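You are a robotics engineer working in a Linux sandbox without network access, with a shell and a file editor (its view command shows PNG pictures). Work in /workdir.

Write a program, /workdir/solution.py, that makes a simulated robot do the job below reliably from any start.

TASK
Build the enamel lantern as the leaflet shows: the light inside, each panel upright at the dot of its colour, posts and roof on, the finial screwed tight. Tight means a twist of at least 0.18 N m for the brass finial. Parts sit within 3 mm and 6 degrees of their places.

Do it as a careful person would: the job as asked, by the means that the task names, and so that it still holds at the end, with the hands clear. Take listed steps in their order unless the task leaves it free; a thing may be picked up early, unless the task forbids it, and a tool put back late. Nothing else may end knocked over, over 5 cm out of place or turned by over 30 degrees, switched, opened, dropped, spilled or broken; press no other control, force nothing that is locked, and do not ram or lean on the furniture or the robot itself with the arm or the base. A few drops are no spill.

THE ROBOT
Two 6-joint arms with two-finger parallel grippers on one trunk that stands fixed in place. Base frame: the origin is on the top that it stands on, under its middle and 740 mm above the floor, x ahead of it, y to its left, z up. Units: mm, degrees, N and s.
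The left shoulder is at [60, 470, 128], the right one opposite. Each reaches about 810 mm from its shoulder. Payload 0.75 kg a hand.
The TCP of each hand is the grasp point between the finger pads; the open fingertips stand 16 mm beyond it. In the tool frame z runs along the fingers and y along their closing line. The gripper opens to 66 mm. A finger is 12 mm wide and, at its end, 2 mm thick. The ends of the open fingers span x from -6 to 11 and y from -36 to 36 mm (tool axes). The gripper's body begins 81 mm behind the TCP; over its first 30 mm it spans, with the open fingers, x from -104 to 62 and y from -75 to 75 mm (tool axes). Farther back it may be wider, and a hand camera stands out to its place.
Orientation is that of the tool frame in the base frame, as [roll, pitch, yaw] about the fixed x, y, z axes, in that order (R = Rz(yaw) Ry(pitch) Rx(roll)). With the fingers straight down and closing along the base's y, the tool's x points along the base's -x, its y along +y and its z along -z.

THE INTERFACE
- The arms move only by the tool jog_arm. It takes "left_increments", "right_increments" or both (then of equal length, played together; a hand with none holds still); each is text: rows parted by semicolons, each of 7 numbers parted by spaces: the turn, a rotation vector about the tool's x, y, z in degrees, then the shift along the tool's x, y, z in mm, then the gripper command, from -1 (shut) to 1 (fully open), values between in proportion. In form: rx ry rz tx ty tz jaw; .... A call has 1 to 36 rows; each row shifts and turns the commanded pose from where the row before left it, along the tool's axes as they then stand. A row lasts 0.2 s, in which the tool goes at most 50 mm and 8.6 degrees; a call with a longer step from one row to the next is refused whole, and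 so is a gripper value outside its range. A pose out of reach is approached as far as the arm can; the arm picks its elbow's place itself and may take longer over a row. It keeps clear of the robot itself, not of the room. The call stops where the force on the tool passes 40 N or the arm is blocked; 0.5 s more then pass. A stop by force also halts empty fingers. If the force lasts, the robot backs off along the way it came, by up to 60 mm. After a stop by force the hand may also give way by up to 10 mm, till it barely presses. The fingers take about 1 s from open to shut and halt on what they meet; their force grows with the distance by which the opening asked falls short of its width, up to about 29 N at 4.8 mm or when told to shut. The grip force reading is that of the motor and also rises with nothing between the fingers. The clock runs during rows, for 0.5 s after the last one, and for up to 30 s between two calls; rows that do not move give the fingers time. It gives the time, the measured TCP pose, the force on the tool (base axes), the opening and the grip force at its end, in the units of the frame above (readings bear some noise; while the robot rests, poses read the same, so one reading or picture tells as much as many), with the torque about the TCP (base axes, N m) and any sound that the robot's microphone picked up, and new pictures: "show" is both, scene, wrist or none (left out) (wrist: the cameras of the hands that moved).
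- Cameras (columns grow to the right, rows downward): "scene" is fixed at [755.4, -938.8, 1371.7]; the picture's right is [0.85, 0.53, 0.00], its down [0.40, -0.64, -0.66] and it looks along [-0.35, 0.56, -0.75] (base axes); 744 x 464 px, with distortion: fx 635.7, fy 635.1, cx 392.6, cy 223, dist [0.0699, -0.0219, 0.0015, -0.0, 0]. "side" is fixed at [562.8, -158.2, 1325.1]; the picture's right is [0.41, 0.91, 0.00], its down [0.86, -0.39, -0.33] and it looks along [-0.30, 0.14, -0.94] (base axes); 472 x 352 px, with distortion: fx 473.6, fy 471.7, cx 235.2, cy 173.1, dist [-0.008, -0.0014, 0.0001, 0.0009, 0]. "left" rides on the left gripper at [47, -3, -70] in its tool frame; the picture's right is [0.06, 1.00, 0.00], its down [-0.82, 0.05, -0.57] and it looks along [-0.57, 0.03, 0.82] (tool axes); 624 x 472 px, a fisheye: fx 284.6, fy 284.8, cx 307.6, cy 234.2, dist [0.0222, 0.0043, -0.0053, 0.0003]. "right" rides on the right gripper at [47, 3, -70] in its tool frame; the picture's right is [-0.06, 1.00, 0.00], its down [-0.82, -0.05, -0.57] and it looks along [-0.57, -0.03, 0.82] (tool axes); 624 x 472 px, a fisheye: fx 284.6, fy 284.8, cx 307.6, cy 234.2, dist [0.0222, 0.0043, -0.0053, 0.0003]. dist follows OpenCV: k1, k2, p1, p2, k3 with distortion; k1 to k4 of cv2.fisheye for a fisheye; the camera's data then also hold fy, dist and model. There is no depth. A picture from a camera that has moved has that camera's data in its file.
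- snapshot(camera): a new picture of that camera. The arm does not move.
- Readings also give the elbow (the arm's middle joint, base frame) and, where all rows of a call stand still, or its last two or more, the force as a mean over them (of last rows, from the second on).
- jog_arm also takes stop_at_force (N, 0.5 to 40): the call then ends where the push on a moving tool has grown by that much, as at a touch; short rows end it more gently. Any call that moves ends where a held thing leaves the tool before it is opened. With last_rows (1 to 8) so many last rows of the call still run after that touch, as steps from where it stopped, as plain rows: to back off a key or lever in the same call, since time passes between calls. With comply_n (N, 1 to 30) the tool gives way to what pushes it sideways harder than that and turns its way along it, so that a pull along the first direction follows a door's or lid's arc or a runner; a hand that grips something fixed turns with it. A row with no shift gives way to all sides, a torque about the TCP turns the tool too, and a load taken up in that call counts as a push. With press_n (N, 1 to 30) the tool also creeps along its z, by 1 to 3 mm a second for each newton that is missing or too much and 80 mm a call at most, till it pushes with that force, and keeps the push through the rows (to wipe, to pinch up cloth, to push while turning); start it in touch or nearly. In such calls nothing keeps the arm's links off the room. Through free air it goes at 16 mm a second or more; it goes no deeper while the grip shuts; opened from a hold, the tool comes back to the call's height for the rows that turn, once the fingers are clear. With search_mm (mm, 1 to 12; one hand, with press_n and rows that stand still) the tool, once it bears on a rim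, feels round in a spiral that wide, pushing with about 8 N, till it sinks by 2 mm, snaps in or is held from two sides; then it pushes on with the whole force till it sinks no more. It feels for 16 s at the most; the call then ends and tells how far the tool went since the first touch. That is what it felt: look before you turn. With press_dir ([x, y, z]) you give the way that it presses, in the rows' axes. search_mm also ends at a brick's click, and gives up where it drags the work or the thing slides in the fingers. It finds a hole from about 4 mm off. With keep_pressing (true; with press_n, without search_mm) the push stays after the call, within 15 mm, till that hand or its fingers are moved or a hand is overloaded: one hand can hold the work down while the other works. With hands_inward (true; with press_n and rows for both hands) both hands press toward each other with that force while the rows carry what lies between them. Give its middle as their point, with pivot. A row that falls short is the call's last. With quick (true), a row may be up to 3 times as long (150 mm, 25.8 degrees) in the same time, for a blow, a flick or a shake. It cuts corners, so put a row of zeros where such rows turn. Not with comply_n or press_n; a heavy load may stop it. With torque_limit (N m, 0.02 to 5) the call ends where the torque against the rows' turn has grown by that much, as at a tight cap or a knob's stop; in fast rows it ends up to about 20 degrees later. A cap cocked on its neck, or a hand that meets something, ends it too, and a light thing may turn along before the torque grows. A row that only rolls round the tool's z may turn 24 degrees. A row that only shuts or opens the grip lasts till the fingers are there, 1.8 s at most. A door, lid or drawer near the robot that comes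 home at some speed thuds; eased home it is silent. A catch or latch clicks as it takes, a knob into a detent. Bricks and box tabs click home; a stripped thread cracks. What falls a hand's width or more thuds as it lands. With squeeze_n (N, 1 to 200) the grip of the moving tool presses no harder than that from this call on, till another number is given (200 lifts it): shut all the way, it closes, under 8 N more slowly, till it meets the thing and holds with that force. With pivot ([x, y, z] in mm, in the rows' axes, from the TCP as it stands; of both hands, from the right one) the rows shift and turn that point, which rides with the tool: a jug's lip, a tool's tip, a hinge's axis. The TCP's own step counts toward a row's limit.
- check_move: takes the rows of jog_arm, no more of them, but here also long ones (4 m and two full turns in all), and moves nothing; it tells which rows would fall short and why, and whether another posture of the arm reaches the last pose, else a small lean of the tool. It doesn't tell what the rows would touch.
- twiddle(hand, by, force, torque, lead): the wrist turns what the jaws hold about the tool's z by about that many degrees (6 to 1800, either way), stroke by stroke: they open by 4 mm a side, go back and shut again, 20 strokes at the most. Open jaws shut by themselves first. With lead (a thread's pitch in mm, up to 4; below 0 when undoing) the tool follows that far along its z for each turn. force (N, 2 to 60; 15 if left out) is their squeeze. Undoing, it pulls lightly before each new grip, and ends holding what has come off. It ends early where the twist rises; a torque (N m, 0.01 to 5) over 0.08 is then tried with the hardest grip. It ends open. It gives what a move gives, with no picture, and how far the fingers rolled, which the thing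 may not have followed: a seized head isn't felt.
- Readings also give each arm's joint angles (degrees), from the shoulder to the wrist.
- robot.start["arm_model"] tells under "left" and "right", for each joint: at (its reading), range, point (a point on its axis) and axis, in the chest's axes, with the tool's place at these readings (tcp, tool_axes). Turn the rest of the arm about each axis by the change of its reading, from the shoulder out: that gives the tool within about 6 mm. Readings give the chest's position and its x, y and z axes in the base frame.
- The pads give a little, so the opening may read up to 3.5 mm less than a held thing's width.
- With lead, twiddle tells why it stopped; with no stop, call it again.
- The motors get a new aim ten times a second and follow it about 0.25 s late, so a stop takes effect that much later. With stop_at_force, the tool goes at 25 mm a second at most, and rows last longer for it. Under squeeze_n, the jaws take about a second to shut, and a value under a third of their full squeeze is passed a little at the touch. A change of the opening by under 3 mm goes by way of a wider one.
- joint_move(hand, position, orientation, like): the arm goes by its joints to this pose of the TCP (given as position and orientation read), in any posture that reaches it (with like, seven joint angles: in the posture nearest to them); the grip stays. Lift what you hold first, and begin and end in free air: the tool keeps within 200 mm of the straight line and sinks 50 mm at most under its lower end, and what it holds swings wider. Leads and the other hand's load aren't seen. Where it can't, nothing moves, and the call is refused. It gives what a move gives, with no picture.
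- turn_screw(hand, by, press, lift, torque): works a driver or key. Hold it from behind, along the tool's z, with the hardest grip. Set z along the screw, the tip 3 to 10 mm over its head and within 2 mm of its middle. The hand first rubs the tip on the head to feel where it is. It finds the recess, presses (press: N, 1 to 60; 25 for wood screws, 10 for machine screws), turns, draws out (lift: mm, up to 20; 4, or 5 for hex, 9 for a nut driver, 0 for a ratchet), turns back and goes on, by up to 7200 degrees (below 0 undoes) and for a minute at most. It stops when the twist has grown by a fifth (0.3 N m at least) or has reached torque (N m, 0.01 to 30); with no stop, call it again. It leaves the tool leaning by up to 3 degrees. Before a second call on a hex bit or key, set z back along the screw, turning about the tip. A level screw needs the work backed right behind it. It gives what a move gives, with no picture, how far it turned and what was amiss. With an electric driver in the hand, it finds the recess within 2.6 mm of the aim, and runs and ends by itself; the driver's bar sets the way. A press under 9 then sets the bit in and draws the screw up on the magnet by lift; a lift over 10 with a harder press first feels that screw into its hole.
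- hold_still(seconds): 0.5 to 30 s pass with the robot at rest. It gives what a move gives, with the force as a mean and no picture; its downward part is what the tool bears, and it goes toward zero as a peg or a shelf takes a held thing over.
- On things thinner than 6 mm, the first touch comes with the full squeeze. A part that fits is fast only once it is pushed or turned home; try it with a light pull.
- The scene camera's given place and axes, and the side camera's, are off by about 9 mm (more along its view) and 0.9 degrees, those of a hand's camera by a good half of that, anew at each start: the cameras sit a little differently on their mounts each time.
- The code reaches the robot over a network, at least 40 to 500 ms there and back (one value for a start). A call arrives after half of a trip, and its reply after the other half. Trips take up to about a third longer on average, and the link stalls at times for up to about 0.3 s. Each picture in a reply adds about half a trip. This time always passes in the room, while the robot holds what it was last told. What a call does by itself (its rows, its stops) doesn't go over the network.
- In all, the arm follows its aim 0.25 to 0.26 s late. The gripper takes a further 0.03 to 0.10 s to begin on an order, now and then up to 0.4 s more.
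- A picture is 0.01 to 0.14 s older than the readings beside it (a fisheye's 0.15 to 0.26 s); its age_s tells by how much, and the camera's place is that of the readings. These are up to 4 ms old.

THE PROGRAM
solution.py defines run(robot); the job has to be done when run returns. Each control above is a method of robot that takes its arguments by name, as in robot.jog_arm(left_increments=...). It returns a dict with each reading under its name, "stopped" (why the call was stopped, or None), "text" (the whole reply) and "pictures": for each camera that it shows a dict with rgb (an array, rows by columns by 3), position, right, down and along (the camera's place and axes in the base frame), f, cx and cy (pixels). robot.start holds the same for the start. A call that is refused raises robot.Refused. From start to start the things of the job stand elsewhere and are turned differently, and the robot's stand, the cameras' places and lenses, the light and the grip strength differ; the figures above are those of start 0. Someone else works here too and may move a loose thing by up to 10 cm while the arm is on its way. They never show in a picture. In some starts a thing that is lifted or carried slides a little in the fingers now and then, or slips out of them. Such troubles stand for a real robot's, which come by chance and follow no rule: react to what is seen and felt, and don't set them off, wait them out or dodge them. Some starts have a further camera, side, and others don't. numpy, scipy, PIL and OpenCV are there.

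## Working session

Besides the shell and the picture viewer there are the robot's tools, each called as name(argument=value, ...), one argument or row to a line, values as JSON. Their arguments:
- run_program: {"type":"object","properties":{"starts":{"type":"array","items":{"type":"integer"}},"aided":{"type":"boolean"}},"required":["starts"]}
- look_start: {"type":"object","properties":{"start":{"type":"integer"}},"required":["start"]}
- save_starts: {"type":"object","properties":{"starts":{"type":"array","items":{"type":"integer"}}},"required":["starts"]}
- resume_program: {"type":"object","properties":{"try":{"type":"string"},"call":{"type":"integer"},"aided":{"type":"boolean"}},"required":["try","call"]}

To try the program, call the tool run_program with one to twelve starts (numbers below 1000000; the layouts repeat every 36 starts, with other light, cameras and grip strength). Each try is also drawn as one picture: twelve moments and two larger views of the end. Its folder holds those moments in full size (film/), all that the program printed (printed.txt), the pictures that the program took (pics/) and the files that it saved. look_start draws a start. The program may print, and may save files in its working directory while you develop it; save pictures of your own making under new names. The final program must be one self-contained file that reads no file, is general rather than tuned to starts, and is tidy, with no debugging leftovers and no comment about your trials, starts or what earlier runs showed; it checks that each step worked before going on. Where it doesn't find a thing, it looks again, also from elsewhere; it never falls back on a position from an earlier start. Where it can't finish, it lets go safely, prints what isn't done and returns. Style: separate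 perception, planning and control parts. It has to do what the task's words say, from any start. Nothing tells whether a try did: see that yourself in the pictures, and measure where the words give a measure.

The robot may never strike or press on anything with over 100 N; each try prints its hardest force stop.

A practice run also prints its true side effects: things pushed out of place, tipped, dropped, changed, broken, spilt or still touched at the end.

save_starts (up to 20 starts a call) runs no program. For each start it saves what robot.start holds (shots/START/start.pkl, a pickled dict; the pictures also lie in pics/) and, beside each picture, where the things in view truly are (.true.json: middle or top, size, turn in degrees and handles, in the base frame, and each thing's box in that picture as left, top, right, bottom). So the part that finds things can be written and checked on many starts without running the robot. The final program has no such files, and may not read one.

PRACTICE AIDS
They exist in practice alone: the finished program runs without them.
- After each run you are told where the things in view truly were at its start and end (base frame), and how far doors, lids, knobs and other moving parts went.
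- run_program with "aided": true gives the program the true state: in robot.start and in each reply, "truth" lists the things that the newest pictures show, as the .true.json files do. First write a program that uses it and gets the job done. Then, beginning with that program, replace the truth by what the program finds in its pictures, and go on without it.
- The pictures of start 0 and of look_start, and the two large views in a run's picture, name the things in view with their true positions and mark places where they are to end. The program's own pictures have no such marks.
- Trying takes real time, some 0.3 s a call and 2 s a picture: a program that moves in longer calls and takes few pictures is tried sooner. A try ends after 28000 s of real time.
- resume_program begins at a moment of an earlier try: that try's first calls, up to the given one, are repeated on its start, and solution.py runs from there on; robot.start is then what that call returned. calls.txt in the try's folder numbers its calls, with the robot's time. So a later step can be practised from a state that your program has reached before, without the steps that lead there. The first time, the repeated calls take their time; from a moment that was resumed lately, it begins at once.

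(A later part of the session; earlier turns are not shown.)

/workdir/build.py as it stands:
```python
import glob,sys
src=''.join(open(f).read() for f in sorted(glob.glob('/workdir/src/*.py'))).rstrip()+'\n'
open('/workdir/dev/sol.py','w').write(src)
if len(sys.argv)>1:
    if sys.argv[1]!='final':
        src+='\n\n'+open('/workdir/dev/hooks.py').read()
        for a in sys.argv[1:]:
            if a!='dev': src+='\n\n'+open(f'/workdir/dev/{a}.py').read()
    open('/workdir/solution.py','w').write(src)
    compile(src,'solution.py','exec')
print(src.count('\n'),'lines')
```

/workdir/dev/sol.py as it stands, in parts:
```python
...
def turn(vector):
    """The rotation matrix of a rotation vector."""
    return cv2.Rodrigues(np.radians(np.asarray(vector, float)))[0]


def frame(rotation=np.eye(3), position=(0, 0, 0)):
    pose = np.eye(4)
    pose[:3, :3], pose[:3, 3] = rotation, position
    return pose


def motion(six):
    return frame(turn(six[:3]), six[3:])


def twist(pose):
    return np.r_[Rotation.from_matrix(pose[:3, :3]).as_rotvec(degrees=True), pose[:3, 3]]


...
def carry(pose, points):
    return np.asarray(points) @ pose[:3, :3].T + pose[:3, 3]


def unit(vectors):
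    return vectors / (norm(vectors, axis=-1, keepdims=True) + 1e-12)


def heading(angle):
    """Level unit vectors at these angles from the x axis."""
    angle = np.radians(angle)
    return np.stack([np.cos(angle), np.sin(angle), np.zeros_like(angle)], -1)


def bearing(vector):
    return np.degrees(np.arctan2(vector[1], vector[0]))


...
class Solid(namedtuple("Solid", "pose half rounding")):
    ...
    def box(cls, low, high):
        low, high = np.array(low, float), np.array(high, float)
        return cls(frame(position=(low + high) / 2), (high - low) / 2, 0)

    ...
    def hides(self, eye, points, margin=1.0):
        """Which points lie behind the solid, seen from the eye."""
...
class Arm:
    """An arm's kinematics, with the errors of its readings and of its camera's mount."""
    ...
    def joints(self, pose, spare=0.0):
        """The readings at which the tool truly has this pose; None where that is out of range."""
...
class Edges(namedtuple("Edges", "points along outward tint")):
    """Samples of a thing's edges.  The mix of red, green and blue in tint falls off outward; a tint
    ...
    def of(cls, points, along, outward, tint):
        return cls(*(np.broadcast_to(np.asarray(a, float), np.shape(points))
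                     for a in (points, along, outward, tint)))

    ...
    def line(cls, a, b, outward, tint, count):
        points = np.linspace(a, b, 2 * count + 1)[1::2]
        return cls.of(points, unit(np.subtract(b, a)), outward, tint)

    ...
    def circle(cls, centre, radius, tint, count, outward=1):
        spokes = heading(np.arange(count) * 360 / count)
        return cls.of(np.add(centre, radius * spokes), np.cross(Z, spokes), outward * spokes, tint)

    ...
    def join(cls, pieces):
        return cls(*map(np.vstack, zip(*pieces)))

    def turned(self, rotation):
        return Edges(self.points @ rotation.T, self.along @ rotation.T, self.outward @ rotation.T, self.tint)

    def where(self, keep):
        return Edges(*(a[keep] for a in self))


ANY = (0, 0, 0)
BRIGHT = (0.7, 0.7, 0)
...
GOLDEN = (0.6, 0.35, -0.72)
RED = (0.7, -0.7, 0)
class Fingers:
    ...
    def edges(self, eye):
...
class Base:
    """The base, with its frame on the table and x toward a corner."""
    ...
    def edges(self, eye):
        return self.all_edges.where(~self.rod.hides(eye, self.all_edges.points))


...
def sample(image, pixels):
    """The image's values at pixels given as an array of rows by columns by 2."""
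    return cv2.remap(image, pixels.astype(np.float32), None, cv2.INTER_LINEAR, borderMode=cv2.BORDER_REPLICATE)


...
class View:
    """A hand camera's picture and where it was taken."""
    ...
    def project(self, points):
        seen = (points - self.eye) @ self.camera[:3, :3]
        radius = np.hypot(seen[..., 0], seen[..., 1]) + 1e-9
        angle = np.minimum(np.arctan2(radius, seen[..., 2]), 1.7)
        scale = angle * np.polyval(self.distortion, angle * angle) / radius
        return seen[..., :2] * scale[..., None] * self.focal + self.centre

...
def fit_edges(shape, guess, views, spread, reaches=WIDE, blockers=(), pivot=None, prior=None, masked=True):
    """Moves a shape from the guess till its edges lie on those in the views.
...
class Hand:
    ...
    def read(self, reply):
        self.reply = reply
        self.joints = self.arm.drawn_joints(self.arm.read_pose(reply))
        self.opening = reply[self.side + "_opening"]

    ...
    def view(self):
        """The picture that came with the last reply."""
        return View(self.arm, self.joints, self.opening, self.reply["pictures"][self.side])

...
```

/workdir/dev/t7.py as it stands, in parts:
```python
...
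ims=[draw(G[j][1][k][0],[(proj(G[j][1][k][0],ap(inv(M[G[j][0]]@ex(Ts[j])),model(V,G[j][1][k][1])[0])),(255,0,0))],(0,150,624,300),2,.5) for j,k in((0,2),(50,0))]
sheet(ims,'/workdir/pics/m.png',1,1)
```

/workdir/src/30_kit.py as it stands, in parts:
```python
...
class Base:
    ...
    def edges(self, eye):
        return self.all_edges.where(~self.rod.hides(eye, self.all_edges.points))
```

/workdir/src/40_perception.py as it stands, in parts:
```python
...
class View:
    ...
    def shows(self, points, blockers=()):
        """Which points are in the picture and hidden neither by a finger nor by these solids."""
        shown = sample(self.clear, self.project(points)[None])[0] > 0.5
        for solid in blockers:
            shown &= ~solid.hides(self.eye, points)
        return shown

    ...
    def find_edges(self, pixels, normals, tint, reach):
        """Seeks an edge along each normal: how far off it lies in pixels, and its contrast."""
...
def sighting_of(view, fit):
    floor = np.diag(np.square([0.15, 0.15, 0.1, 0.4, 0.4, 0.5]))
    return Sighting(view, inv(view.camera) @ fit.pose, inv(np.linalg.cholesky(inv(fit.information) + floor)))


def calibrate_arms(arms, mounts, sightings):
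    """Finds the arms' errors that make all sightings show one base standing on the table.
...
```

View /workdir/runs/009_start3/film.png

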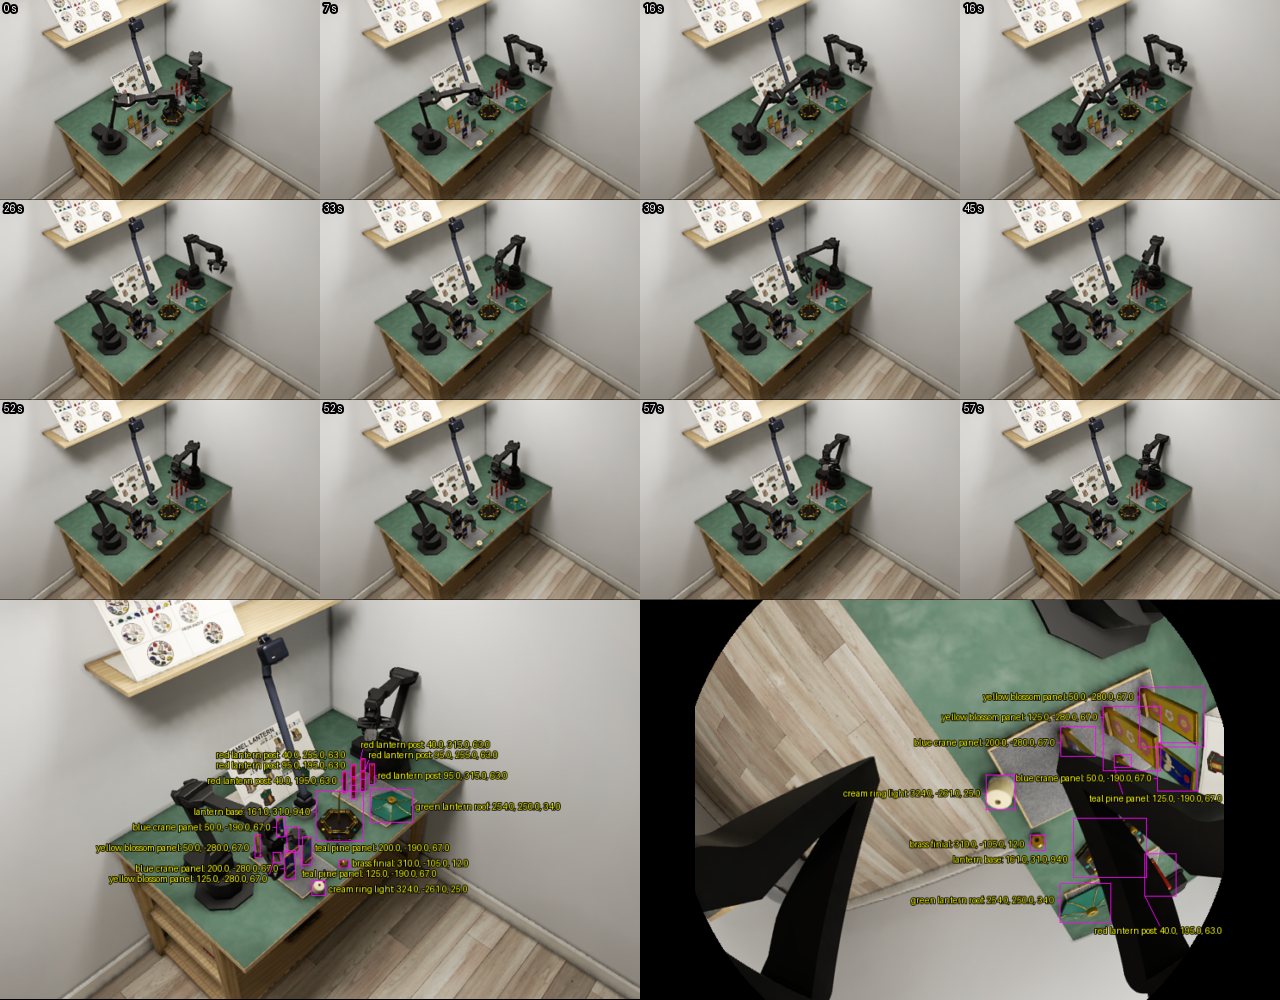

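```bash
cd /workdir/dev; cat > ld.py <<'E'
from sol import *
import sol,pickle,glob,time
np.set_printoptions(precision=2,suppress=True,linewidth=200)
_d=pickle.load(open('/workdir/shots/0/start.pkl','rb'))
def rundir(r):
    return r if r.startswith('/') else '/workdir/runs/'+r
def load(r,idx=None,final=True):
    r=rundir(r);n=len(glob.glob(r+'/v/*.pkl'));out={}
    cal=pickle.load(open(r+'/cal.pkl','rb')) if final else None
    for i in (range(n) if idx is None else idx):
        d=pickle.load(open(f'{r}/v/{i%n}.pkl','rb'));a=Arm(d['side'],_d)
        a.offsets,a.shift,a.mount=cal[d['side']] if final else d['cal']
        v=View(a,d['joints'],d['opening'],d['pic']);v.truth=d['truth'];v.n=i;v.extra=d;out[i]=v
    return out,(cal['base'] if final else None)
def ortho(v,z,low,high,res=2):
    xs=np.arange(high[0],low[0],-res);ys=np.arange(high[1],low[1],-res)
    P=np.stack(np.meshgrid(xs,ys,[z],indexing='ij'),-1)[:,:,0]*1.
    uv=v.project(P);return (sample(v.rgb,uv)*sample(v.clear,uv)[...,None]).astype(np.uint8)
def draw(v,pts=(),box=None,s=1,gamma=.75,label=None,r=14):
    im=v.rgb
    if box is None: box=(0,0,im.shape[1],im.shape[0])
    M=np.array([[s,0,-box[0]*s],[0,s,-box[1]*s]],float)
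    c=cv2.warpAffine(im,M,(int(round(box[2]*s)),int(round(box[3]*s))),flags=cv2.INTER_CUBIC);c=(255*(c/255.)**gamma).astype(np.uint8)
    for P,col in pts:
        if len(P):
          for q in (v.project(np.asarray(P,float).reshape(-1,3))-box[:2])*s:
            if np.all(abs(q)<5000): cv2.circle(c,(int(q[0]*16),int(q[1]*16)),r,col,-1,cv2.LINE_AA,4)
    cv2.putText(c,str(getattr(v,'n','') if label is None else label),(3,14),0,.5,(255,255,0),1)
    return c
def zoom(v,centre,radius,pts=(),size=330,**k):
    u=v.project(np.array(centre,float));h=radius/norm(v.eye-centre)*290
    return draw(v,pts,(u[0]-h,u[1]-h,2*h,2*h),size/(2*h),**k)
def show(ims,cols=3):
    h=max(i.shape[0] for i in ims);w=max(i.shape[1] for i in ims);S=np.zeros((h*((len(ims)+cols-1)//cols),w*cols,3),np.uint8)
    for k,i in enumerate(ims): S[k//cols*h:k//cols*h+i.shape[0],k%cols*w:k%cols*w+i.shape[1]]=i
    cv2.imwrite('/workdir/pics/m.png',S[...,::-1])
def E(shape,pose,v): return carry(pose,shape.edges(carry(inv(pose),v.eye)).points)
E
cat > t12.py <<'E'
from ld import *
B=Base()
for r in('009_start16','009_start7','009_start3'):
    V,b=load(r,range(2,14))
    for i,v in V.items():
        f=fit_edges(B,b,[v],[2,2,2,5,5,5]);d=twist(inv(b)@f.pose)
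        if r=='009_start16':print(i,v.arm.side,round(f.share,2),f.count,d,v.joints)
ims=[]
for r in('009_start16','009_start7','009_start24'):
    V,b=load(r)
    for z,low,high in((0,(-450,-750),(450,750)),(-740,(300,0),(1200,1500))):
        st=np.array([ortho(v,z,low,high,4) for v in V.values() if v.eye[2]>270]).astype(float);st[st.sum(3)==0]=np.nan
        im=np.nan_to_num(np.nanmedian(st,0)).astype(np.uint8)
        for y in(600,650,-600): cv2.line(im,((high[1]-y)//4,0),((high[1]-y)//4,999),(255,0,0))
        for x in(-300,-100,400): cv2.line(im,(0,(high[0]-x)//4),(999,(high[0]-x)//4),(0,0,255))
        ims.append(im)
show(ims[::2]+ims[1::2],3)
E
python3 t12.py 2>&1 | grep -v -i warn
```

```text
  im=np.nan_to_num(np.nanmedian(st,0)).astype(np.uint8)
2 right 0.91 477 [-0.03  0.09 -0.05 -0.38 -0.02  0.02] [58.85  4.19 83.51 22.51 82.55 60.4 ]
3 right 0.89 473 [-0.11  0.03 -0.04  0.4   0.4   0.23] [ 80.75   3.65  85.12  -3.26  70.27 112.15]
4 right 0.93 512 [ 0.07 -1.12 -0.    0.28 -0.14  0.13] [ 57.43  36.48  34.12  26.79 109.61  96.84]
5 right 0.9 485 [-0.13  0.14  0.03 -0.09 -0.26  0.04] [ 74.49  28.33  44.17   3.43 111.19  45.32]
6 right 0.95 504 [ 0.2  -0.11  0.02  0.01  0.27  0.03] [ 65.26  34.77  33.49  -4.92 112.43 -86.08]
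7 right 0.92 492 [ 0.08  0.08 -0.    0.02 -0.08 -0.35] [  78.     -5.28   98.27  -21.32   61.58 -101.  ]
8 left 0.89 477 [ 0.28 -0.16 -0.05  0.23 -0.59  1.35] [53.86 12.46 74.86 19.17 95.5  -4.59]
9 left 0.9 475 [ 0.24 -0.02 -0.07  0.13  0.08 -0.44] [  76.31   -8.82  102.75  -20.64   60.47 -102.3 ]
10 left 0.9 472 [-0.22 -0.28 -0.02 -0.05 -0.01  0.22] [ 65.04  28.93  43.99  -4.97 108.14 -86.43]
11 left 0.88 462 [-0.22 -0.91  0.07  0.32  0.48 -0.87] [ 74.12  27.66  45.4    3.33 110.85  45.08]
12 left 0.9 478 [-0.38 -0.44  0.08  0.13  0.16 -0.77] [ 79.15   3.33  85.24  -2.58  70.24 110.66]
13 left 0.89 489 [-0.12 -1.43  0.06  0.04 -0.47  1.05] [ 57.22  19.37  62.21  22.5   87.56 118.65]
```

View /workdir/pics/m.png

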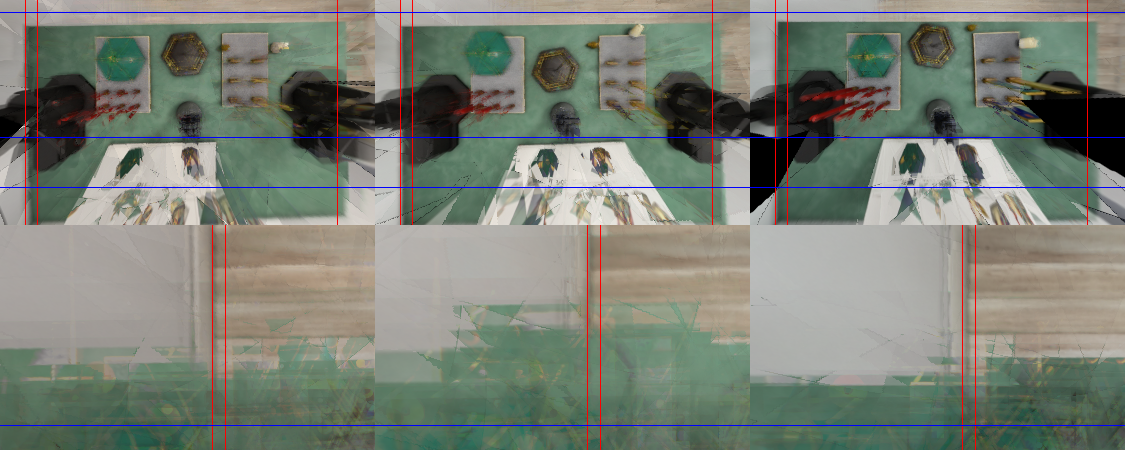

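```bash
cd /workdir/dev; cat > t12.py <<'E'
from ld import *
B=Base();ims=[]
for r in('009_start16','009_start7','009_start3','009_start24'):
    V,b=load(r,range(2,14));o=[]
    for i,v in V.items():
        f=fit_edges(B,b,[v],[2,2,2,5,5,5]);d=twist(inv(b)@f.pose);o.append(b[:3,:3]@d[:3])
        if r=='009_start16' and i in(13,4):
            print(np.sqrt(np.diag(inv(f.information))),v.eye)
            ims.append(zoom(v,b[:3,3]+20*Z,110,[(E(B,f.pose,v),(255,0,0))],600))
    print(np.array(o).T[:2])
    V,b=load(r)
    print([int(470-np.sin(np.radians(v.joints[0]))*300*np.sin(np.radians(v.joints[1]))) for v in V.values() if v.arm.side=='left'])
show(ims,2)
E
python3 t12.py
```

```text
[0.19 0.2  0.05 0.08 0.08 0.16] [245.28  15.48 336.41]
[0.2  0.21 0.05 0.09 0.08 0.18] [246.45   9.53 343.36]
[[-0.07 -0.11  0.7  -0.19  0.23  0.02  0.32  0.21 -0.02  0.35 -0.06  0.72]
 [ 0.06 -0.04 -0.88  0.04  0.03  0.11  0.03  0.13 -0.35 -0.87 -0.58 -1.24]]
[422, 417, 514, 338, 336, 452, 386, 437, 518, 491, 423, 469, 579, 409, 477, 387, 398, 555]
[[-0.15  0.4   0.07  0.15  0.02  0.11 -0.27 -0.27 -0.11 -0.35  0.05 -0.36]
 [ 0.19 -0.72 -0.02  0.31 -0.1   0.21  0.47  0.5  -0.14  0.99 -0.15  0.55]]
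[420, 376, 509, 374, 367, 509, 297, 456, 594, 463, 568, 448, 602, 619, 492, 414, 616, 429]
[[-0.27  0.09  0.01  0.15  0.04  0.1  -0.08 -0.16  0.03  0.31  0.64 -0.08]
 [-0.17 -0.27  0.11  0.09  0.   -0.01  0.21  0.04 -0.   -0.93 -0.78 -0.09]]
[366, 425, 541, 356, 466, 526, 312, 438, 587]
[[ 0.1  -0.18 -0.03  0.04  0.48 -0.02 -0.01  0.37  0.01  0.25 -0.13 -0.05]
 [ 0.01  0.13 -0.15  0.12 -0.49  0.11  0.24 -0.12  0.7  -0.43 -0.09 -0.02]]
[406, 426, 407, 358, 492, 484, 332, 497, 343, 452, 545]
```

View /workdir/pics/m.png

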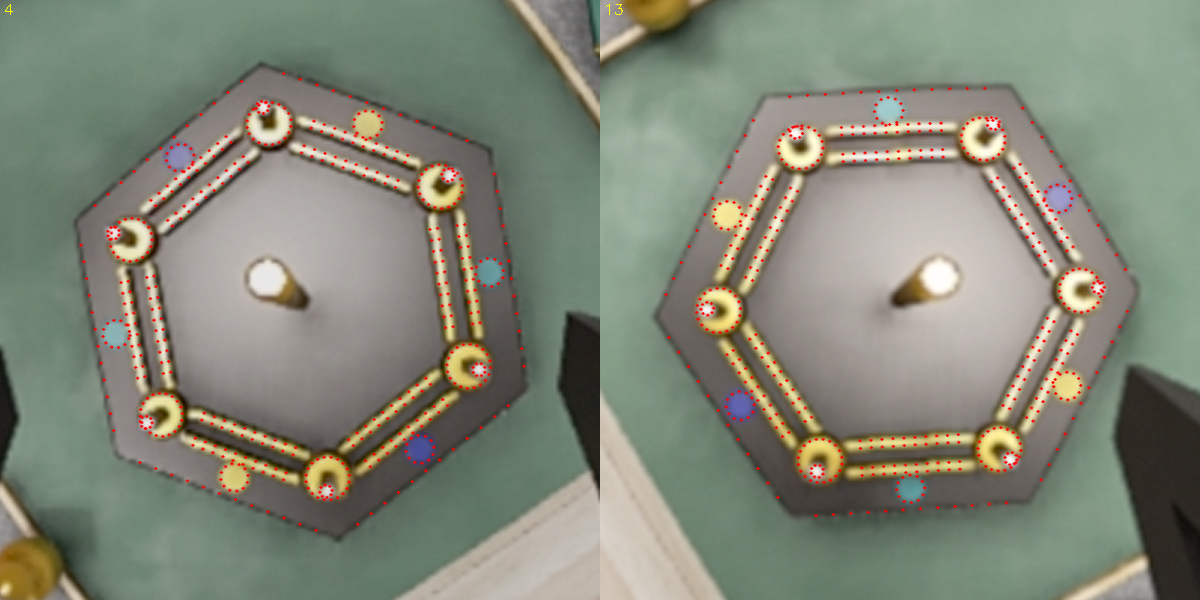

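```bash
cd /workdir/dev; cat > t13.py <<'E'
from ld import *
ims=[]
V,b=load('009_start16');W,b2=load('009_start7')
for v,bb in((V[2],b),(V[7],b),(V[9],b),(W[4],b2)): ims.append(zoom(v,bb[:3,3]+170*Z,30,size=260,pts=[(carry(bb,Edges.circle((0,0,187),4,ANY,8).points),(255,0,0))]))
for i in(22,24): ims.append(zoom(V[i],(257,-141,30),30,size=260))
for i in(22,23,24): ims.append(zoom(W[i],(273,-116,13),30,size=260))
for i in(25,26,27): ims.append(zoom(V[i],(256,-350,19),36,size=260))
for i in(25,26,27): ims.append(zoom(W[i],(321,-279,25),36,size=260))
show(ims,5)
E
python3 t13.py
```

```text
(no output)
```

View /workdir/pics/m.png

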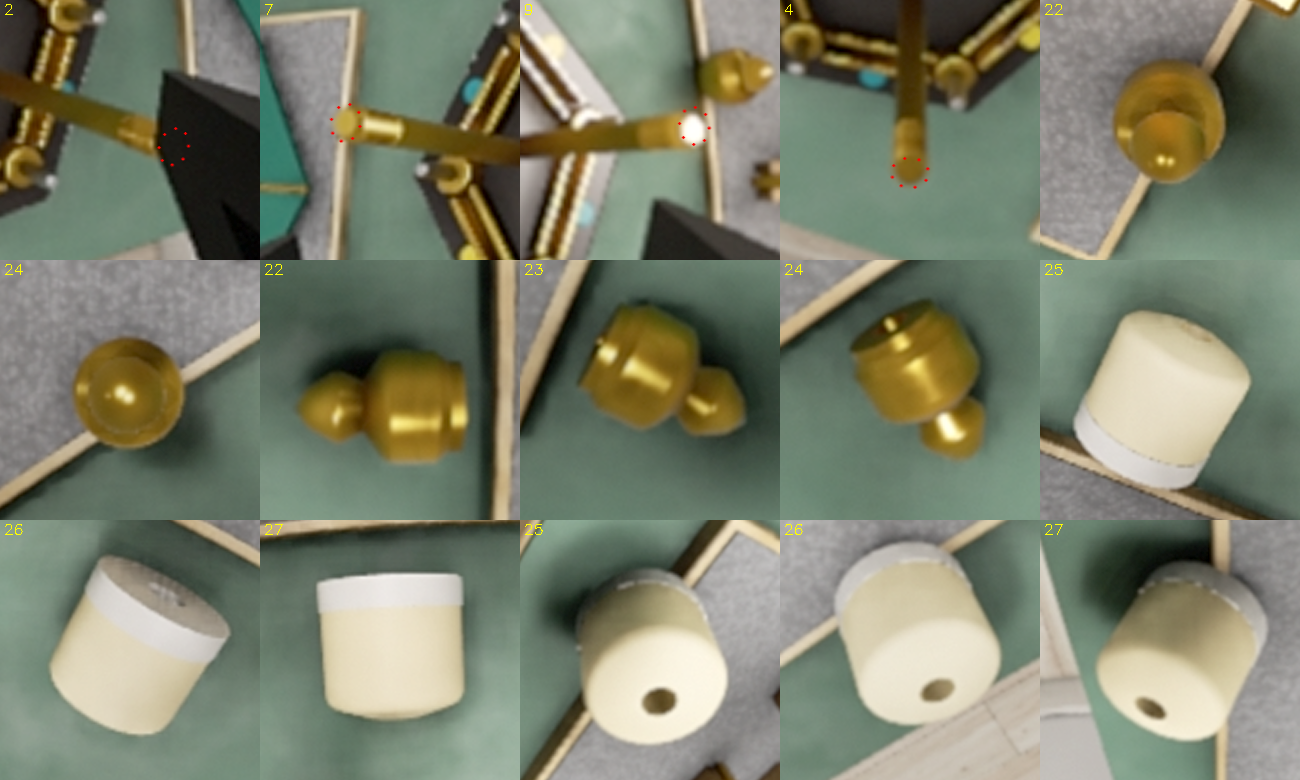

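```bash
cd /workdir/dev; cat > t13.py <<'E'
from ld import *
ims=[]
V,b=load('009_start16');W,b2=load('009_start7')
ims=[zoom(V[28],(208,-179,67),75,size=420),zoom(V[30],(208,-190,80),60,size=420),zoom(V[31],(95,270,60),75,size=420),zoom(V[34],(220,255,34),100,size=420),zoom(V[36],(220,255,34),100,size=420),zoom(V[32],(70,240,80),70,size=420)]
show(ims,3)
E
python3 t13.py
```

```text
(no output)
```

View /workdir/pics/m.png

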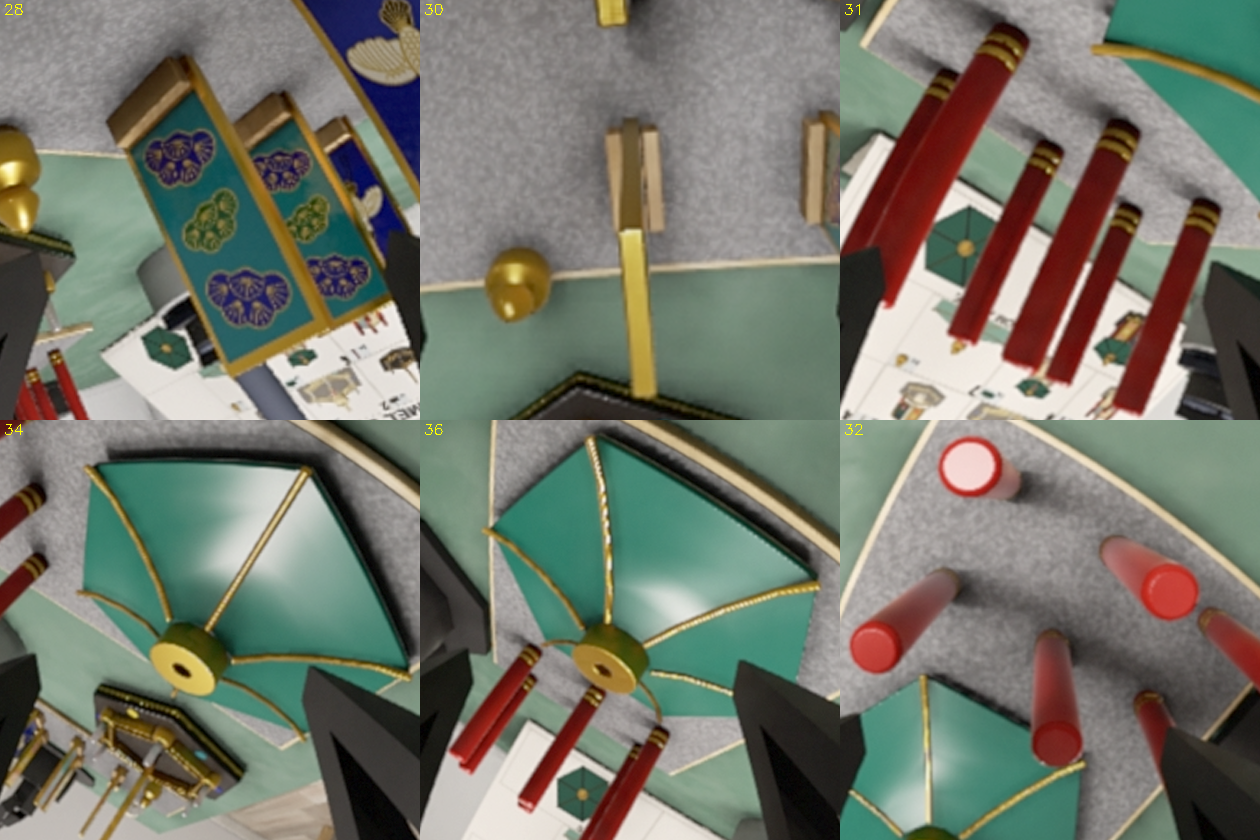

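```bash
cd /workdir/dev; cat > shapes0.py <<'E'
from ld import *
class Lathe:
    def __init__(self, profile, tint, rings=()):
        self.profile, self.tint, self.rings = np.array(profile, float), tint, rings
    def edges(self, eye):
        radii, heights = self.profile.T
        runs = np.diff(self.profile, axis=0)
        normals = unit(runs[:, ::-1] * [1, -1])
        spokes = heading(bearing(eye) + np.arange(0, 360, 9))
        pieces = []
        def facing(normal, radius, height):
            return normal[0] * (spokes @ eye - radius) + normal[1] * (eye[2] - height) > 0
        def rim(radius, height, outward, tint):
            return Edges.of(radius * spokes + height * Z, np.cross(Z, spokes), outward[0] * spokes + outward[1] * Z, tint)
        for k, normal in enumerate(normals):
            cosine = (normal @ self.profile[k] - normal[1] * eye[2]) / (normal[0] * norm(eye[:2]) + 1e-9)
            if abs(cosine) < 1:
                for spoke in heading(bearing(eye) + np.degrees(np.arccos(cosine)) * np.array([-1, 1])):
                    a, b = (radii[j] * spoke + heights[j] * Z for j in (k, k + 1))
                    pieces.append(Edges.line(a, b, normal[0] * spoke + normal[1] * Z, self.tint, int(norm(runs[k]) / 3) + 1))
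            if k and runs[k] @ normals[k - 1] < 0:
                folds = facing(normal, *self.profile[k]) != facing(normals[k - 1], *self.profile[k])
                pieces.append(rim(*self.profile[k], normal + normals[k - 1], self.tint).where(folds))
        outline = Edges.join(pieces)
        line = outline.points[:, None] + np.arange(-30, 31, 2)[:, None] * unit(outline.points - eye)[:, None]
        depth = np.interp(line[..., 2], heights, radii, 0, 0) - norm(line[..., :2], axis=2)
        pieces = [outline.where(depth.max(1) < 0.6)]
        for radius, height, normal, outward, tint in self.rings:
            pieces.append(rim(radius, height, outward, tint).where(facing(normal, radius + 0.15 * normal[0] * norm(eye), height)))
        return Edges.join(pieces)
class Panel:
    def __init__(self, g, plain=False): self.g=g; self.plain=plain
    def edges(self, eye):
        w,t,h,fw,fh,y=self.g
        half, middle = np.array([w, t, h/2]), h/2*Z
        faces = [(k, s) for k in range(3) for s in (-1, 1)]
        front = {(k, s): s * (eye - middle)[k] > half[k] for k, s in faces}
        pieces = []
        for (i, s), (j, t) in itertools.combinations(faces, 2):
            if i != j and front[i, s] != front[j, t]:
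                outward, along = s * np.eye(3)[i] + t * np.eye(3)[j], np.eye(3)[3 - i - j] * half
                at = middle + outward * half
                pieces.append(Edges.line(at - along, at + along, outward, GOLDEN, int(norm(along) / 2) + 2))
        if abs(eye[1]) > 0.12 * norm(eye - middle) and not self.plain:
            inner = middle + np.sign(eye[1]) * y * Y
            for outward, along in ((fw*X, fh*Z), (-fw*X, fh*Z), (fh*Z, fw*X), (-fh*Z, fw*X)):
                pieces.append(Edges.line(inner + outward - along, inner + outward + along, -outward, GOLDEN, int(norm(along) / 2)))
        return Edges.join(pieces)
class Roof:
    def __init__(s,g): s.g=g
    def edges(s,eye):
        g=s.g;rib=np.c_[[90,72,54,36,22],np.zeros(5),g[:5]];pieces=[]
        for a in range(0,360,60):
            R=turn(a*Z);P=rib@R.T;e=eye
            for p,q in zip(P,P[1:]):
                side=unit(np.cross(q-p,eye-p))
                if (eye-p)@np.cross(q-p,R@Y)*-1>0.1*norm(eye-p)*norm(q-p):
                  for w in(-1,1): pieces.append(Edges.line(p+w*g[5]*side,q+w*g[5]*side,w*side,GOLDEN,4))
            R=turn((a+30)*Z);far=(eye@R[:,0])<g[6]
            if far and eye[2]>0.45*norm(eye): pieces.append(Edges.line((g[6],-40,g[7]),(g[6],40,g[7]),X,(-1,0,0),12).turned(R))
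            elif not far: pieces.append(Edges.line((g[6],-40,g[12]),(g[6],40,g[12]),X,(0,.7,.7),12).turned(R))
        pieces+=[Edges.circle((0,0,g[9]),g[8],ANY,30),Edges.circle((0,0,g[9]),g[10],BRIGHT,12,-1)]
        c=Edges.circle((0,0,g[11]),g[8],GOLDEN,30);pieces.append(c.where(c.outward@unit(eye*[1,1,0])>.5))
        return Edges.join(pieces)
def learn(make,g,sg,cases,spread,rounds=(4,3,2.5,2,2,1.5,1.5)):
    """cases: list of [pose, views]; free pose per view tied to the case pose"""
    g=np.array(g,float);g0=g.copy();n=len(g)
    for c in cases: c[0]=fit_edges(make(g),c[0],c[1],spread,(12,9,7,5,4,3,2)).pose
    items=[[c[0],v,c] for c in cases for v in c[1]]
    for reach in rounds:
        H=np.diag(1/np.square(sg));b=-H@(g-g0);tot=[]
        for it in items:
            v=it[1];f=fit_edges(make(g),it[0],[v],[1,1,1,1,1,1],(reach,reach),prior=it[2][0]);it[0]=P=f.pose;eye=carry(inv(P),v.eye)
            e=make(g).edges(eye);px,nr=v.normals(e,P);d,c=v.find_edges(px,nr,e.tint,reach);ok=(c>9)&v.shows(carry(P,e.points))
            J=[]
            for k in range(n):
                e2=make(g+1e-4*np.eye(n)[k]).edges(eye)
                J.append(((v.project(carry(P,e2.points))-px)*nr).sum(1)/1e-4 if len(e2.points)==len(px) else 0*d)
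            J+=[((v.project(carry(P@motion(1e-3*a),e.points))-px)*nr).sum(1)/1e-3 for a in np.eye(6)]
            J=np.array(J).T[ok];d=d[ok];w=1/(1+(d/(.3*reach))**2)/.25;A=J.T@(w[:,None]*J);r=J.T@(w*d);A[n:,n:]+=np.eye(6)*9;r[n:]-=9*twist(inv(it[2][0])@P)
            K=A[:n,n:]@inv(A[n:,n:]);H+=A[:n,:n]-K@A[n:,:n];b+=r[:n]-K@r[n:];tot.append(f.share)
        g=g+np.linalg.solve(H,b)
        for c in cases: c[0]=fit_edges(make(g),c[0],c[1],spread,(3,2,2)).pose
    print(g.round(2).tolist(),np.round(tot,2));print([(twist(c[0]).round(1).tolist()) for c in cases])
    return g,items
E
cat > t14.py <<'E'
from shapes0 import *
V,b=load('009_start16');W,b2=load('009_start7');ims=[]
def lying(c,yaw,mid): return frame(turn(yaw*Z)@turn(90*Y),c)@frame(position=(0,0,-mid))
def out(make,g,items,mid,rad,sel):
    for k in sel:
        P,v,_=items[k];ims.append(zoom(v,carry(P,mid*Z),rad,[(E(make(g),P,v),(255,0,255))],size=260,r=12))
def best(shape,poses,views,spread): return max((fit_edges(shape,p,views,spread,(12,9,7,5,4,3,2)) for p in poses),key=lambda f:f.share).pose
mk=lambda g:Lathe([(0,0),(g[0],0),(g[0],g[1]),(g[2],g[3]),(g[2],g[4]),(g[5],g[6]),(g[7],g[8]),(g[9],g[10]),(g[11],g[12]),(g[13],g[14]),(0,g[14]+.3)],GOLDEN)
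g=[11,4,13.5,6.5,15,10.5,20,5,24,8,29,6,34,1.5,38.7]
vs=[W[i] for i in(22,23,24)];sp=[20,20,1,5,5,5]
cs=[[best(mk(g),[lying((273,-116,13),y,19.5) for y in range(0,360,20)],vs,sp),vs],[frame(position=(257,-141,10)),[V[22],V[23],V[24]]]]
g,it=learn(mk,g,[1.5]*15,cs,sp);out(mk,g,it,19,28,[0,1,3])
mk=lambda g:Lathe([(0,0),(g[0],0),(g[0],g[1]),(g[2],g[1]+.1),(g[3],g[4]),(g[5],g[6]),(g[7],g[8]),(0,g[8]+.01)],BRIGHT,[(g[9],g[8],(0,1),(-1,0),BRIGHT),(g[0],g[1],(1,0),(0,-1),(.5,.3,-.8))])
g=[19,8,18.5,17.5,31,15,34.5,6,37,4.6]
vs=[V[i] for i in(25,26,27)];ws=[W[i] for i in(25,26,27)]
cs=[[best(mk(g),[lying((254,-350,19),y,18.5) for y in range(0,360,20)],vs,sp),vs],[best(mk(g),[frame(turn(25*heading(y)),(321,-279,25))@frame(position=(0,0,-18.5)) for y in range(0,360,30)],ws,sp),ws]]
g,it=learn(mk,g,[1.5]*10,cs,sp);out(mk,g,it,19,34,[0,2,4])
mk=lambda g:Lathe([(0,0),(g[0],0),(g[0],g[1]),(g[2],g[3]),(0,g[3])],RED,[(g[0],g[4],(1,0),(0,-1),(0,-1,0)),(g[0],g[5],(1,0),(0,1),(0,-1,0))][:0]+[(g[0],g[4],(1,0),(0,-1),(0,1,0)),(g[0],g[5],(1,0),(0,1),(0,1,0))])
g=[8,104,7,105,5,14]
cs=[[frame(position=(x,y,10)),[U[i] for i in(31,32,33)]] for U in(V,W) for x,y in((95,195),(95,255),(95,315))]
g,it=learn(mk,g,[1,1,1,1,2,2],cs,[.5,.5,.1,3,3,1]);out(mk,g,it,52,65,[3,4,14])
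mk=lambda g:Panel(g);g=[23,3,114,19.5,53.5,2.8]
cs=[[frame(turn(89*Z),(206,-179,10)),[V[28],V[29],V[30]]],[frame(turn(89*Z),(205,-269,10)),[V[28],V[29],V[30],V[18]]],[frame(turn(90*Z),(200,-190,10)),[W[28],W[29],W[30]]]]
g,it=learn(mk,g,[1,1,.3,1,1,1],cs,[.5,.5,2,3,3,1]);out(mk,g,it,57,65,[0,1,7])
mk=Roof;g=[6,10,16,24,33,1.5,80,4,14,47,4.6,36,3]
cs=[[frame(turn(90*Z),(218,255,10)),[V[i] for i in(34,35,36,37)]],[frame(turn(149*Z),(243,284,10)),[W[i] for i in(34,35,36,37)]]]
g,it=learn(mk,g,[3]*13,cs,[.2,.2,3,3,3,.3]);out(mk,g,it,25,95,[0,3,5])
show(ims,5)
E
python3 t14.py
```

```text
[11.18, 2.88, 13.25, 6.1, 16.35, 10.7, 19.26, 6.17, 21.72, 8.33, 28.07, 4.94, 34.39, 1.62, 36.67] [0.82 0.91 0.77 0.87 0.7  0.9 ]
[[-63.6, 66.9, 69.3, 268.0, -131.0, 11.8], [-1.1, 2.7, -0.0, 257.1, -140.9, 9.4]]
[19.95, 8.36, 19.58, 19.35, 32.04, 17.99, 34.33, 8.44, 37.76, 4.37] [0.88 0.95 0.97 0.82 0.92 0.88]
[[68.4, 69.3, -71.1, 257.1, -330.5, 19.0], [-1.1, 26.5, -3.1, 310.6, -275.8, 8.6]]
[7.63, 101.02, 6.05, 102.95, 4.3, 13.58] [0.76 0.55 0.79 0.72 0.62 0.85 0.58 0.44 0.74 0.62 0.31 0.74 0.81 0.58 0.63 0.79 0.49 0.74]
[[0.6, 0.1, -0.0, 94.6, 195.7, 12.4], [0.3, -1.6, -0.0, 92.8, 255.6, 12.0], [0.7, -0.6, -0.0, 92.2, 314.6, 13.0], [0.0, 0.5, -0.0, 88.1, 197.4, 11.9], [0.4, 0.5, -0.0, 87.7, 257.4, 11.8], [-0.3, 0.2, 0.0, 88.3, 316.4, 12.7]]
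[22.44, 3.08, 113.84, 19.94, 51.76, 2.21] [0.59 0.59 0.42 0.75 0.52 0.47 0.8  0.62 0.68 0.56]
[[1.1, -0.0, 88.7, 205.0, -176.4, 10.2], [-0.3, -0.7, 89.0, 208.2, -268.1, 10.0], [0.7, 0.5, 90.8, 195.4, -187.3, 10.2]]
[12.79, 14.38, 18.67, 24.52, 31.58, 1.33, 80.98, 10.01, 16.99, 45.77, 4.6, 45.53, 9.98] [0.82 0.89 0.82 0.87 0.87 0.88 0.81 0.89]
[[-0.4, -0.7, 91.2, 217.1, 255.1, 12.5], [0.7, 0.7, 150.1, 234.6, 287.0, 8.8]]
```

View /workdir/pics/m.png

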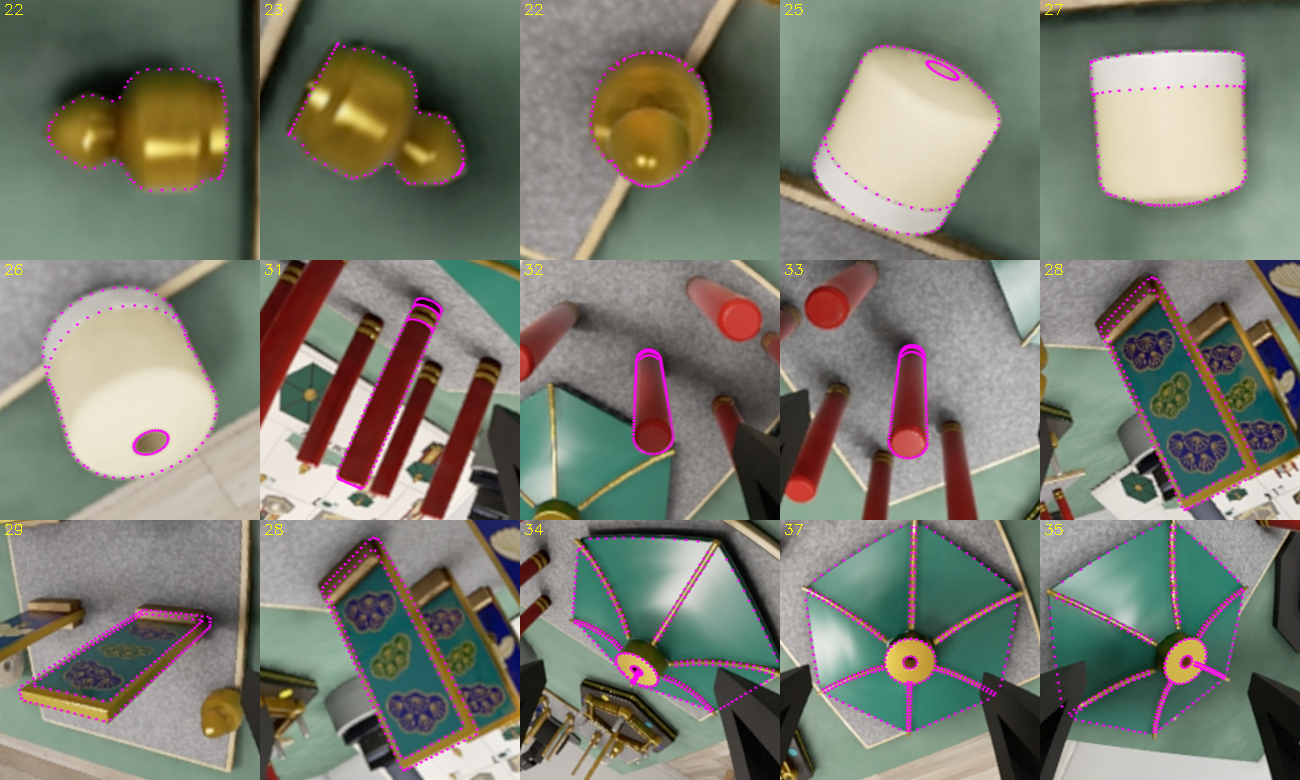

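```bash
cd /workdir; python3 - <<'E'
s=open('src/30_kit.py').read()
s=s.replace('''        return self.all_edges.where(~self.rod.hides(eye, self.all_edges.points))
''','''        return Edges.join([self.all_edges.where(~self.rod.hides(eye, self.all_edges.points)), self.rod_edges(eye)])

    def rod_edges(self, eye):
        across = unit(np.cross(Z, eye))
        cap = Edges.circle(self.ROD_TOP * Z, 3.3, ANY, 36)
        return Edges.join([cap.where(cap.outward @ eye < 0),
                           *(Edges.line(3.8 * side + 110 * Z, 3.8 * side + 184 * Z, side, GOLDEN, 18)
                             for side in (across, -across))])
''')
open('src/30_kit.py','w').write(s)
E
python3 build.py; cd dev; cat > t15.py <<'E'
from ld import *
import sys
B=Base();ims=[]
for r in('009_start16','009_start7','009_start3','009_start24'):
    V,b=load(r);n=4 if r=='009_start24' else 2
    arms={s:[v.arm for v in V.values() if v.arm.side==s][0] for s in('right','left')}
    for v in V.values(): v.arm=arms[v.arm.side]
    vs=[V[i] for i in range(n,n+12)]
    F=[fit_edges(B,b,[v],[2,2,2,5,5,5]) for v in vs]
    S=[sighting_of(v,f) for v,f in zip(vs,F)];A=list(arms.values())
    b,e=calibrate_arms(A,[a.mount for a in A],S);print(twist(b),e,[a.offsets for a in A])
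    print(np.array([twist(inv(b)@s.view.camera@s.pose) for s in S]).T)
    pickle.dump({s:(a.offsets,a.shift,a.mount) for s,a in arms.items()}|{'base':b},open(f'../runs/{r}/cal.pkl','wb'))
    for s in S[::3]:
        P=s.view.camera@s.pose;ims.append(zoom(s.view,carry(P,177*Z),16,[(carry(P,B.rod_edges(carry(inv(P),s.view.eye)).points),(255,0,255))],160))
show(ims,8)
E
python3 t15.py
```

```text
932 lines
[  0.    -0.    35.47 231.64  10.22  -0.  ] [1.08 1.85 0.99 1.08 1.56 1.16 4.14 1.82 1.94 2.5  3.32 2.43] [array([ 0.99, -0.08,  0.27, -0.66, -1.06,  0.92]), array([ 0.44, -0.45, -0.35, -0.97,  1.25,  0.08])]
[[ 0.03 -0.13  0.1  -0.12  0.17 -0.02  0.05 -0.11 -0.01  0.06 -0.4   0.06]
 [ 0.04 -0.12  0.1  -0.05  0.1  -0.11 -0.16 -0.03 -0.27 -0.25 -0.2  -0.11]
 [-0.05 -0.03 -0.01  0.04  0.07 -0.06  0.01  0.01 -0.06 -0.03  0.06  0.07]
 [-0.38  0.45 -0.07  0.06  0.    0.04  0.17  0.07 -0.14  0.01  0.12 -0.26]
 [-0.01  0.39 -0.13 -0.22  0.26 -0.14 -1.1   0.01  0.16  0.65  0.18 -0.5 ]
 [ 0.14  0.1   0.03 -0.05  0.16 -0.34  1.46 -0.87  0.26 -0.5  -0.79  0.9 ]]
[ -0.     0.    40.28 173.5   26.68  -0.  ] [2.32 1.09 1.91 2.68 2.17 1.69 4.33 4.01 1.51 3.63 1.3  2.02] [array([ 0.6 ,  0.1 ,  0.15, -0.4 , -0.38,  2.18]), array([ 0.45,  0.55,  0.4 , -3.57,  2.04, -1.37])]
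[[ 0.01  0.08 -0.06  0.28 -0.05  0.16  0.14 -0.09 -0.01  0.17 -0.04  0.13]
 [ 0.26  0.12 -0.23  0.15 -0.07 -0.19  0.52  0.4   0.21  0.38  0.01  0.1 ]
 [ 0.02 -0.03 -0.05  0.07  0.01  0.01  0.17 -0.07 -0.01 -0.04  0.02 -0.07]
 [-0.53 -0.09  0.38 -0.44  0.6  -0.09  0.06 -0.54 -0.21  0.02  0.5   0.19]
 [ 0.06 -0.09 -0.22  0.46 -0.51  0.09  0.87 -0.54  0.01  0.55 -0.   -0.51]
 [ 0.7  -0.16 -0.04 -0.24 -0.39  0.27 -0.49  1.21  0.17 -1.02 -0.16  0.46]]
[  0.    -0.    40.76 159.13  31.87   0.  ] [2.01 2.11 2.19 1.84 1.25 1.95 2.31 3.53 1.14 2.45 1.01 2.52] [array([-0.1 , -0.18,  0.26,  0.47, -0.19, -2.7 ]), array([ 0.65,  0.05, -0.31, -1.98,  0.58, -0.99])]
[[-0.25 -0.03 -0.15  0.15  0.1  -0.05  0.22 -0.14 -0.11 -0.14 -0.12 -0.08]
 [-0.09 -0.31  0.29  0.15 -0.02 -0.24  0.27 -0.01  0.03 -0.24 -0.06 -0.34]
 [ 0.   -0.04 -0.03  0.11  0.05 -0.12  0.08 -0.36  0.04  0.07  0.01 -0.02]
 [-0.17  0.15 -0.15 -0.17  0.37 -0.07 -0.4  -0.54  0.14  0.63  0.13  0.01]
 [-0.18 -0.16  0.12  0.24 -0.11 -0.05 -0.2   0.05 -0.28  0.02  0.08  0.32]
 [ 0.82 -0.24  0.27 -0.19 -0.09 -0.29  0.11  0.14  0.14 -0.21  0.26 -0.42]]
[ -0.     0.    20.92 267.05  24.08   0.  ] [0.72 1.4  1.83 1.03 1.45 1.21 1.07 1.49 2.19 2.67 1.2  1.35] [array([-0.75,  0.  ,  0.44,  0.76, -1.26, -1.9 ]), array([-0.9 ,  0.01,  0.12,  2.83, -2.06, -4.81])]
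[[-0.02  0.12 -0.03  0.09  0.04  0.02 -0.05  0.01 -0.17  0.15 -0.01 -0.05]
 [-0.04  0.02  0.17 -0.03 -0.01  0.06  0.08  0.05 -0.07  0.02  0.04  0.18]
 [ 0.03  0.01  0.02 -0.06  0.04 -0.04  0.01 -0.02  0.05 -0.28  0.07  0.06]
 [ 0.21 -0.18 -0.24  0.23 -0.03 -0.38  0.27  0.01  0.31 -0.13 -0.19  0.11]
 [ 0.12 -0.19  0.04  0.08  0.55  0.22 -0.2   0.16 -0.57  0.11 -0.29 -0.04]
 [-0.03 -0.49  0.71 -0.15  0.22  0.16 -0.15 -0.73  0.45  0.07 -0.24  0.12]]
```

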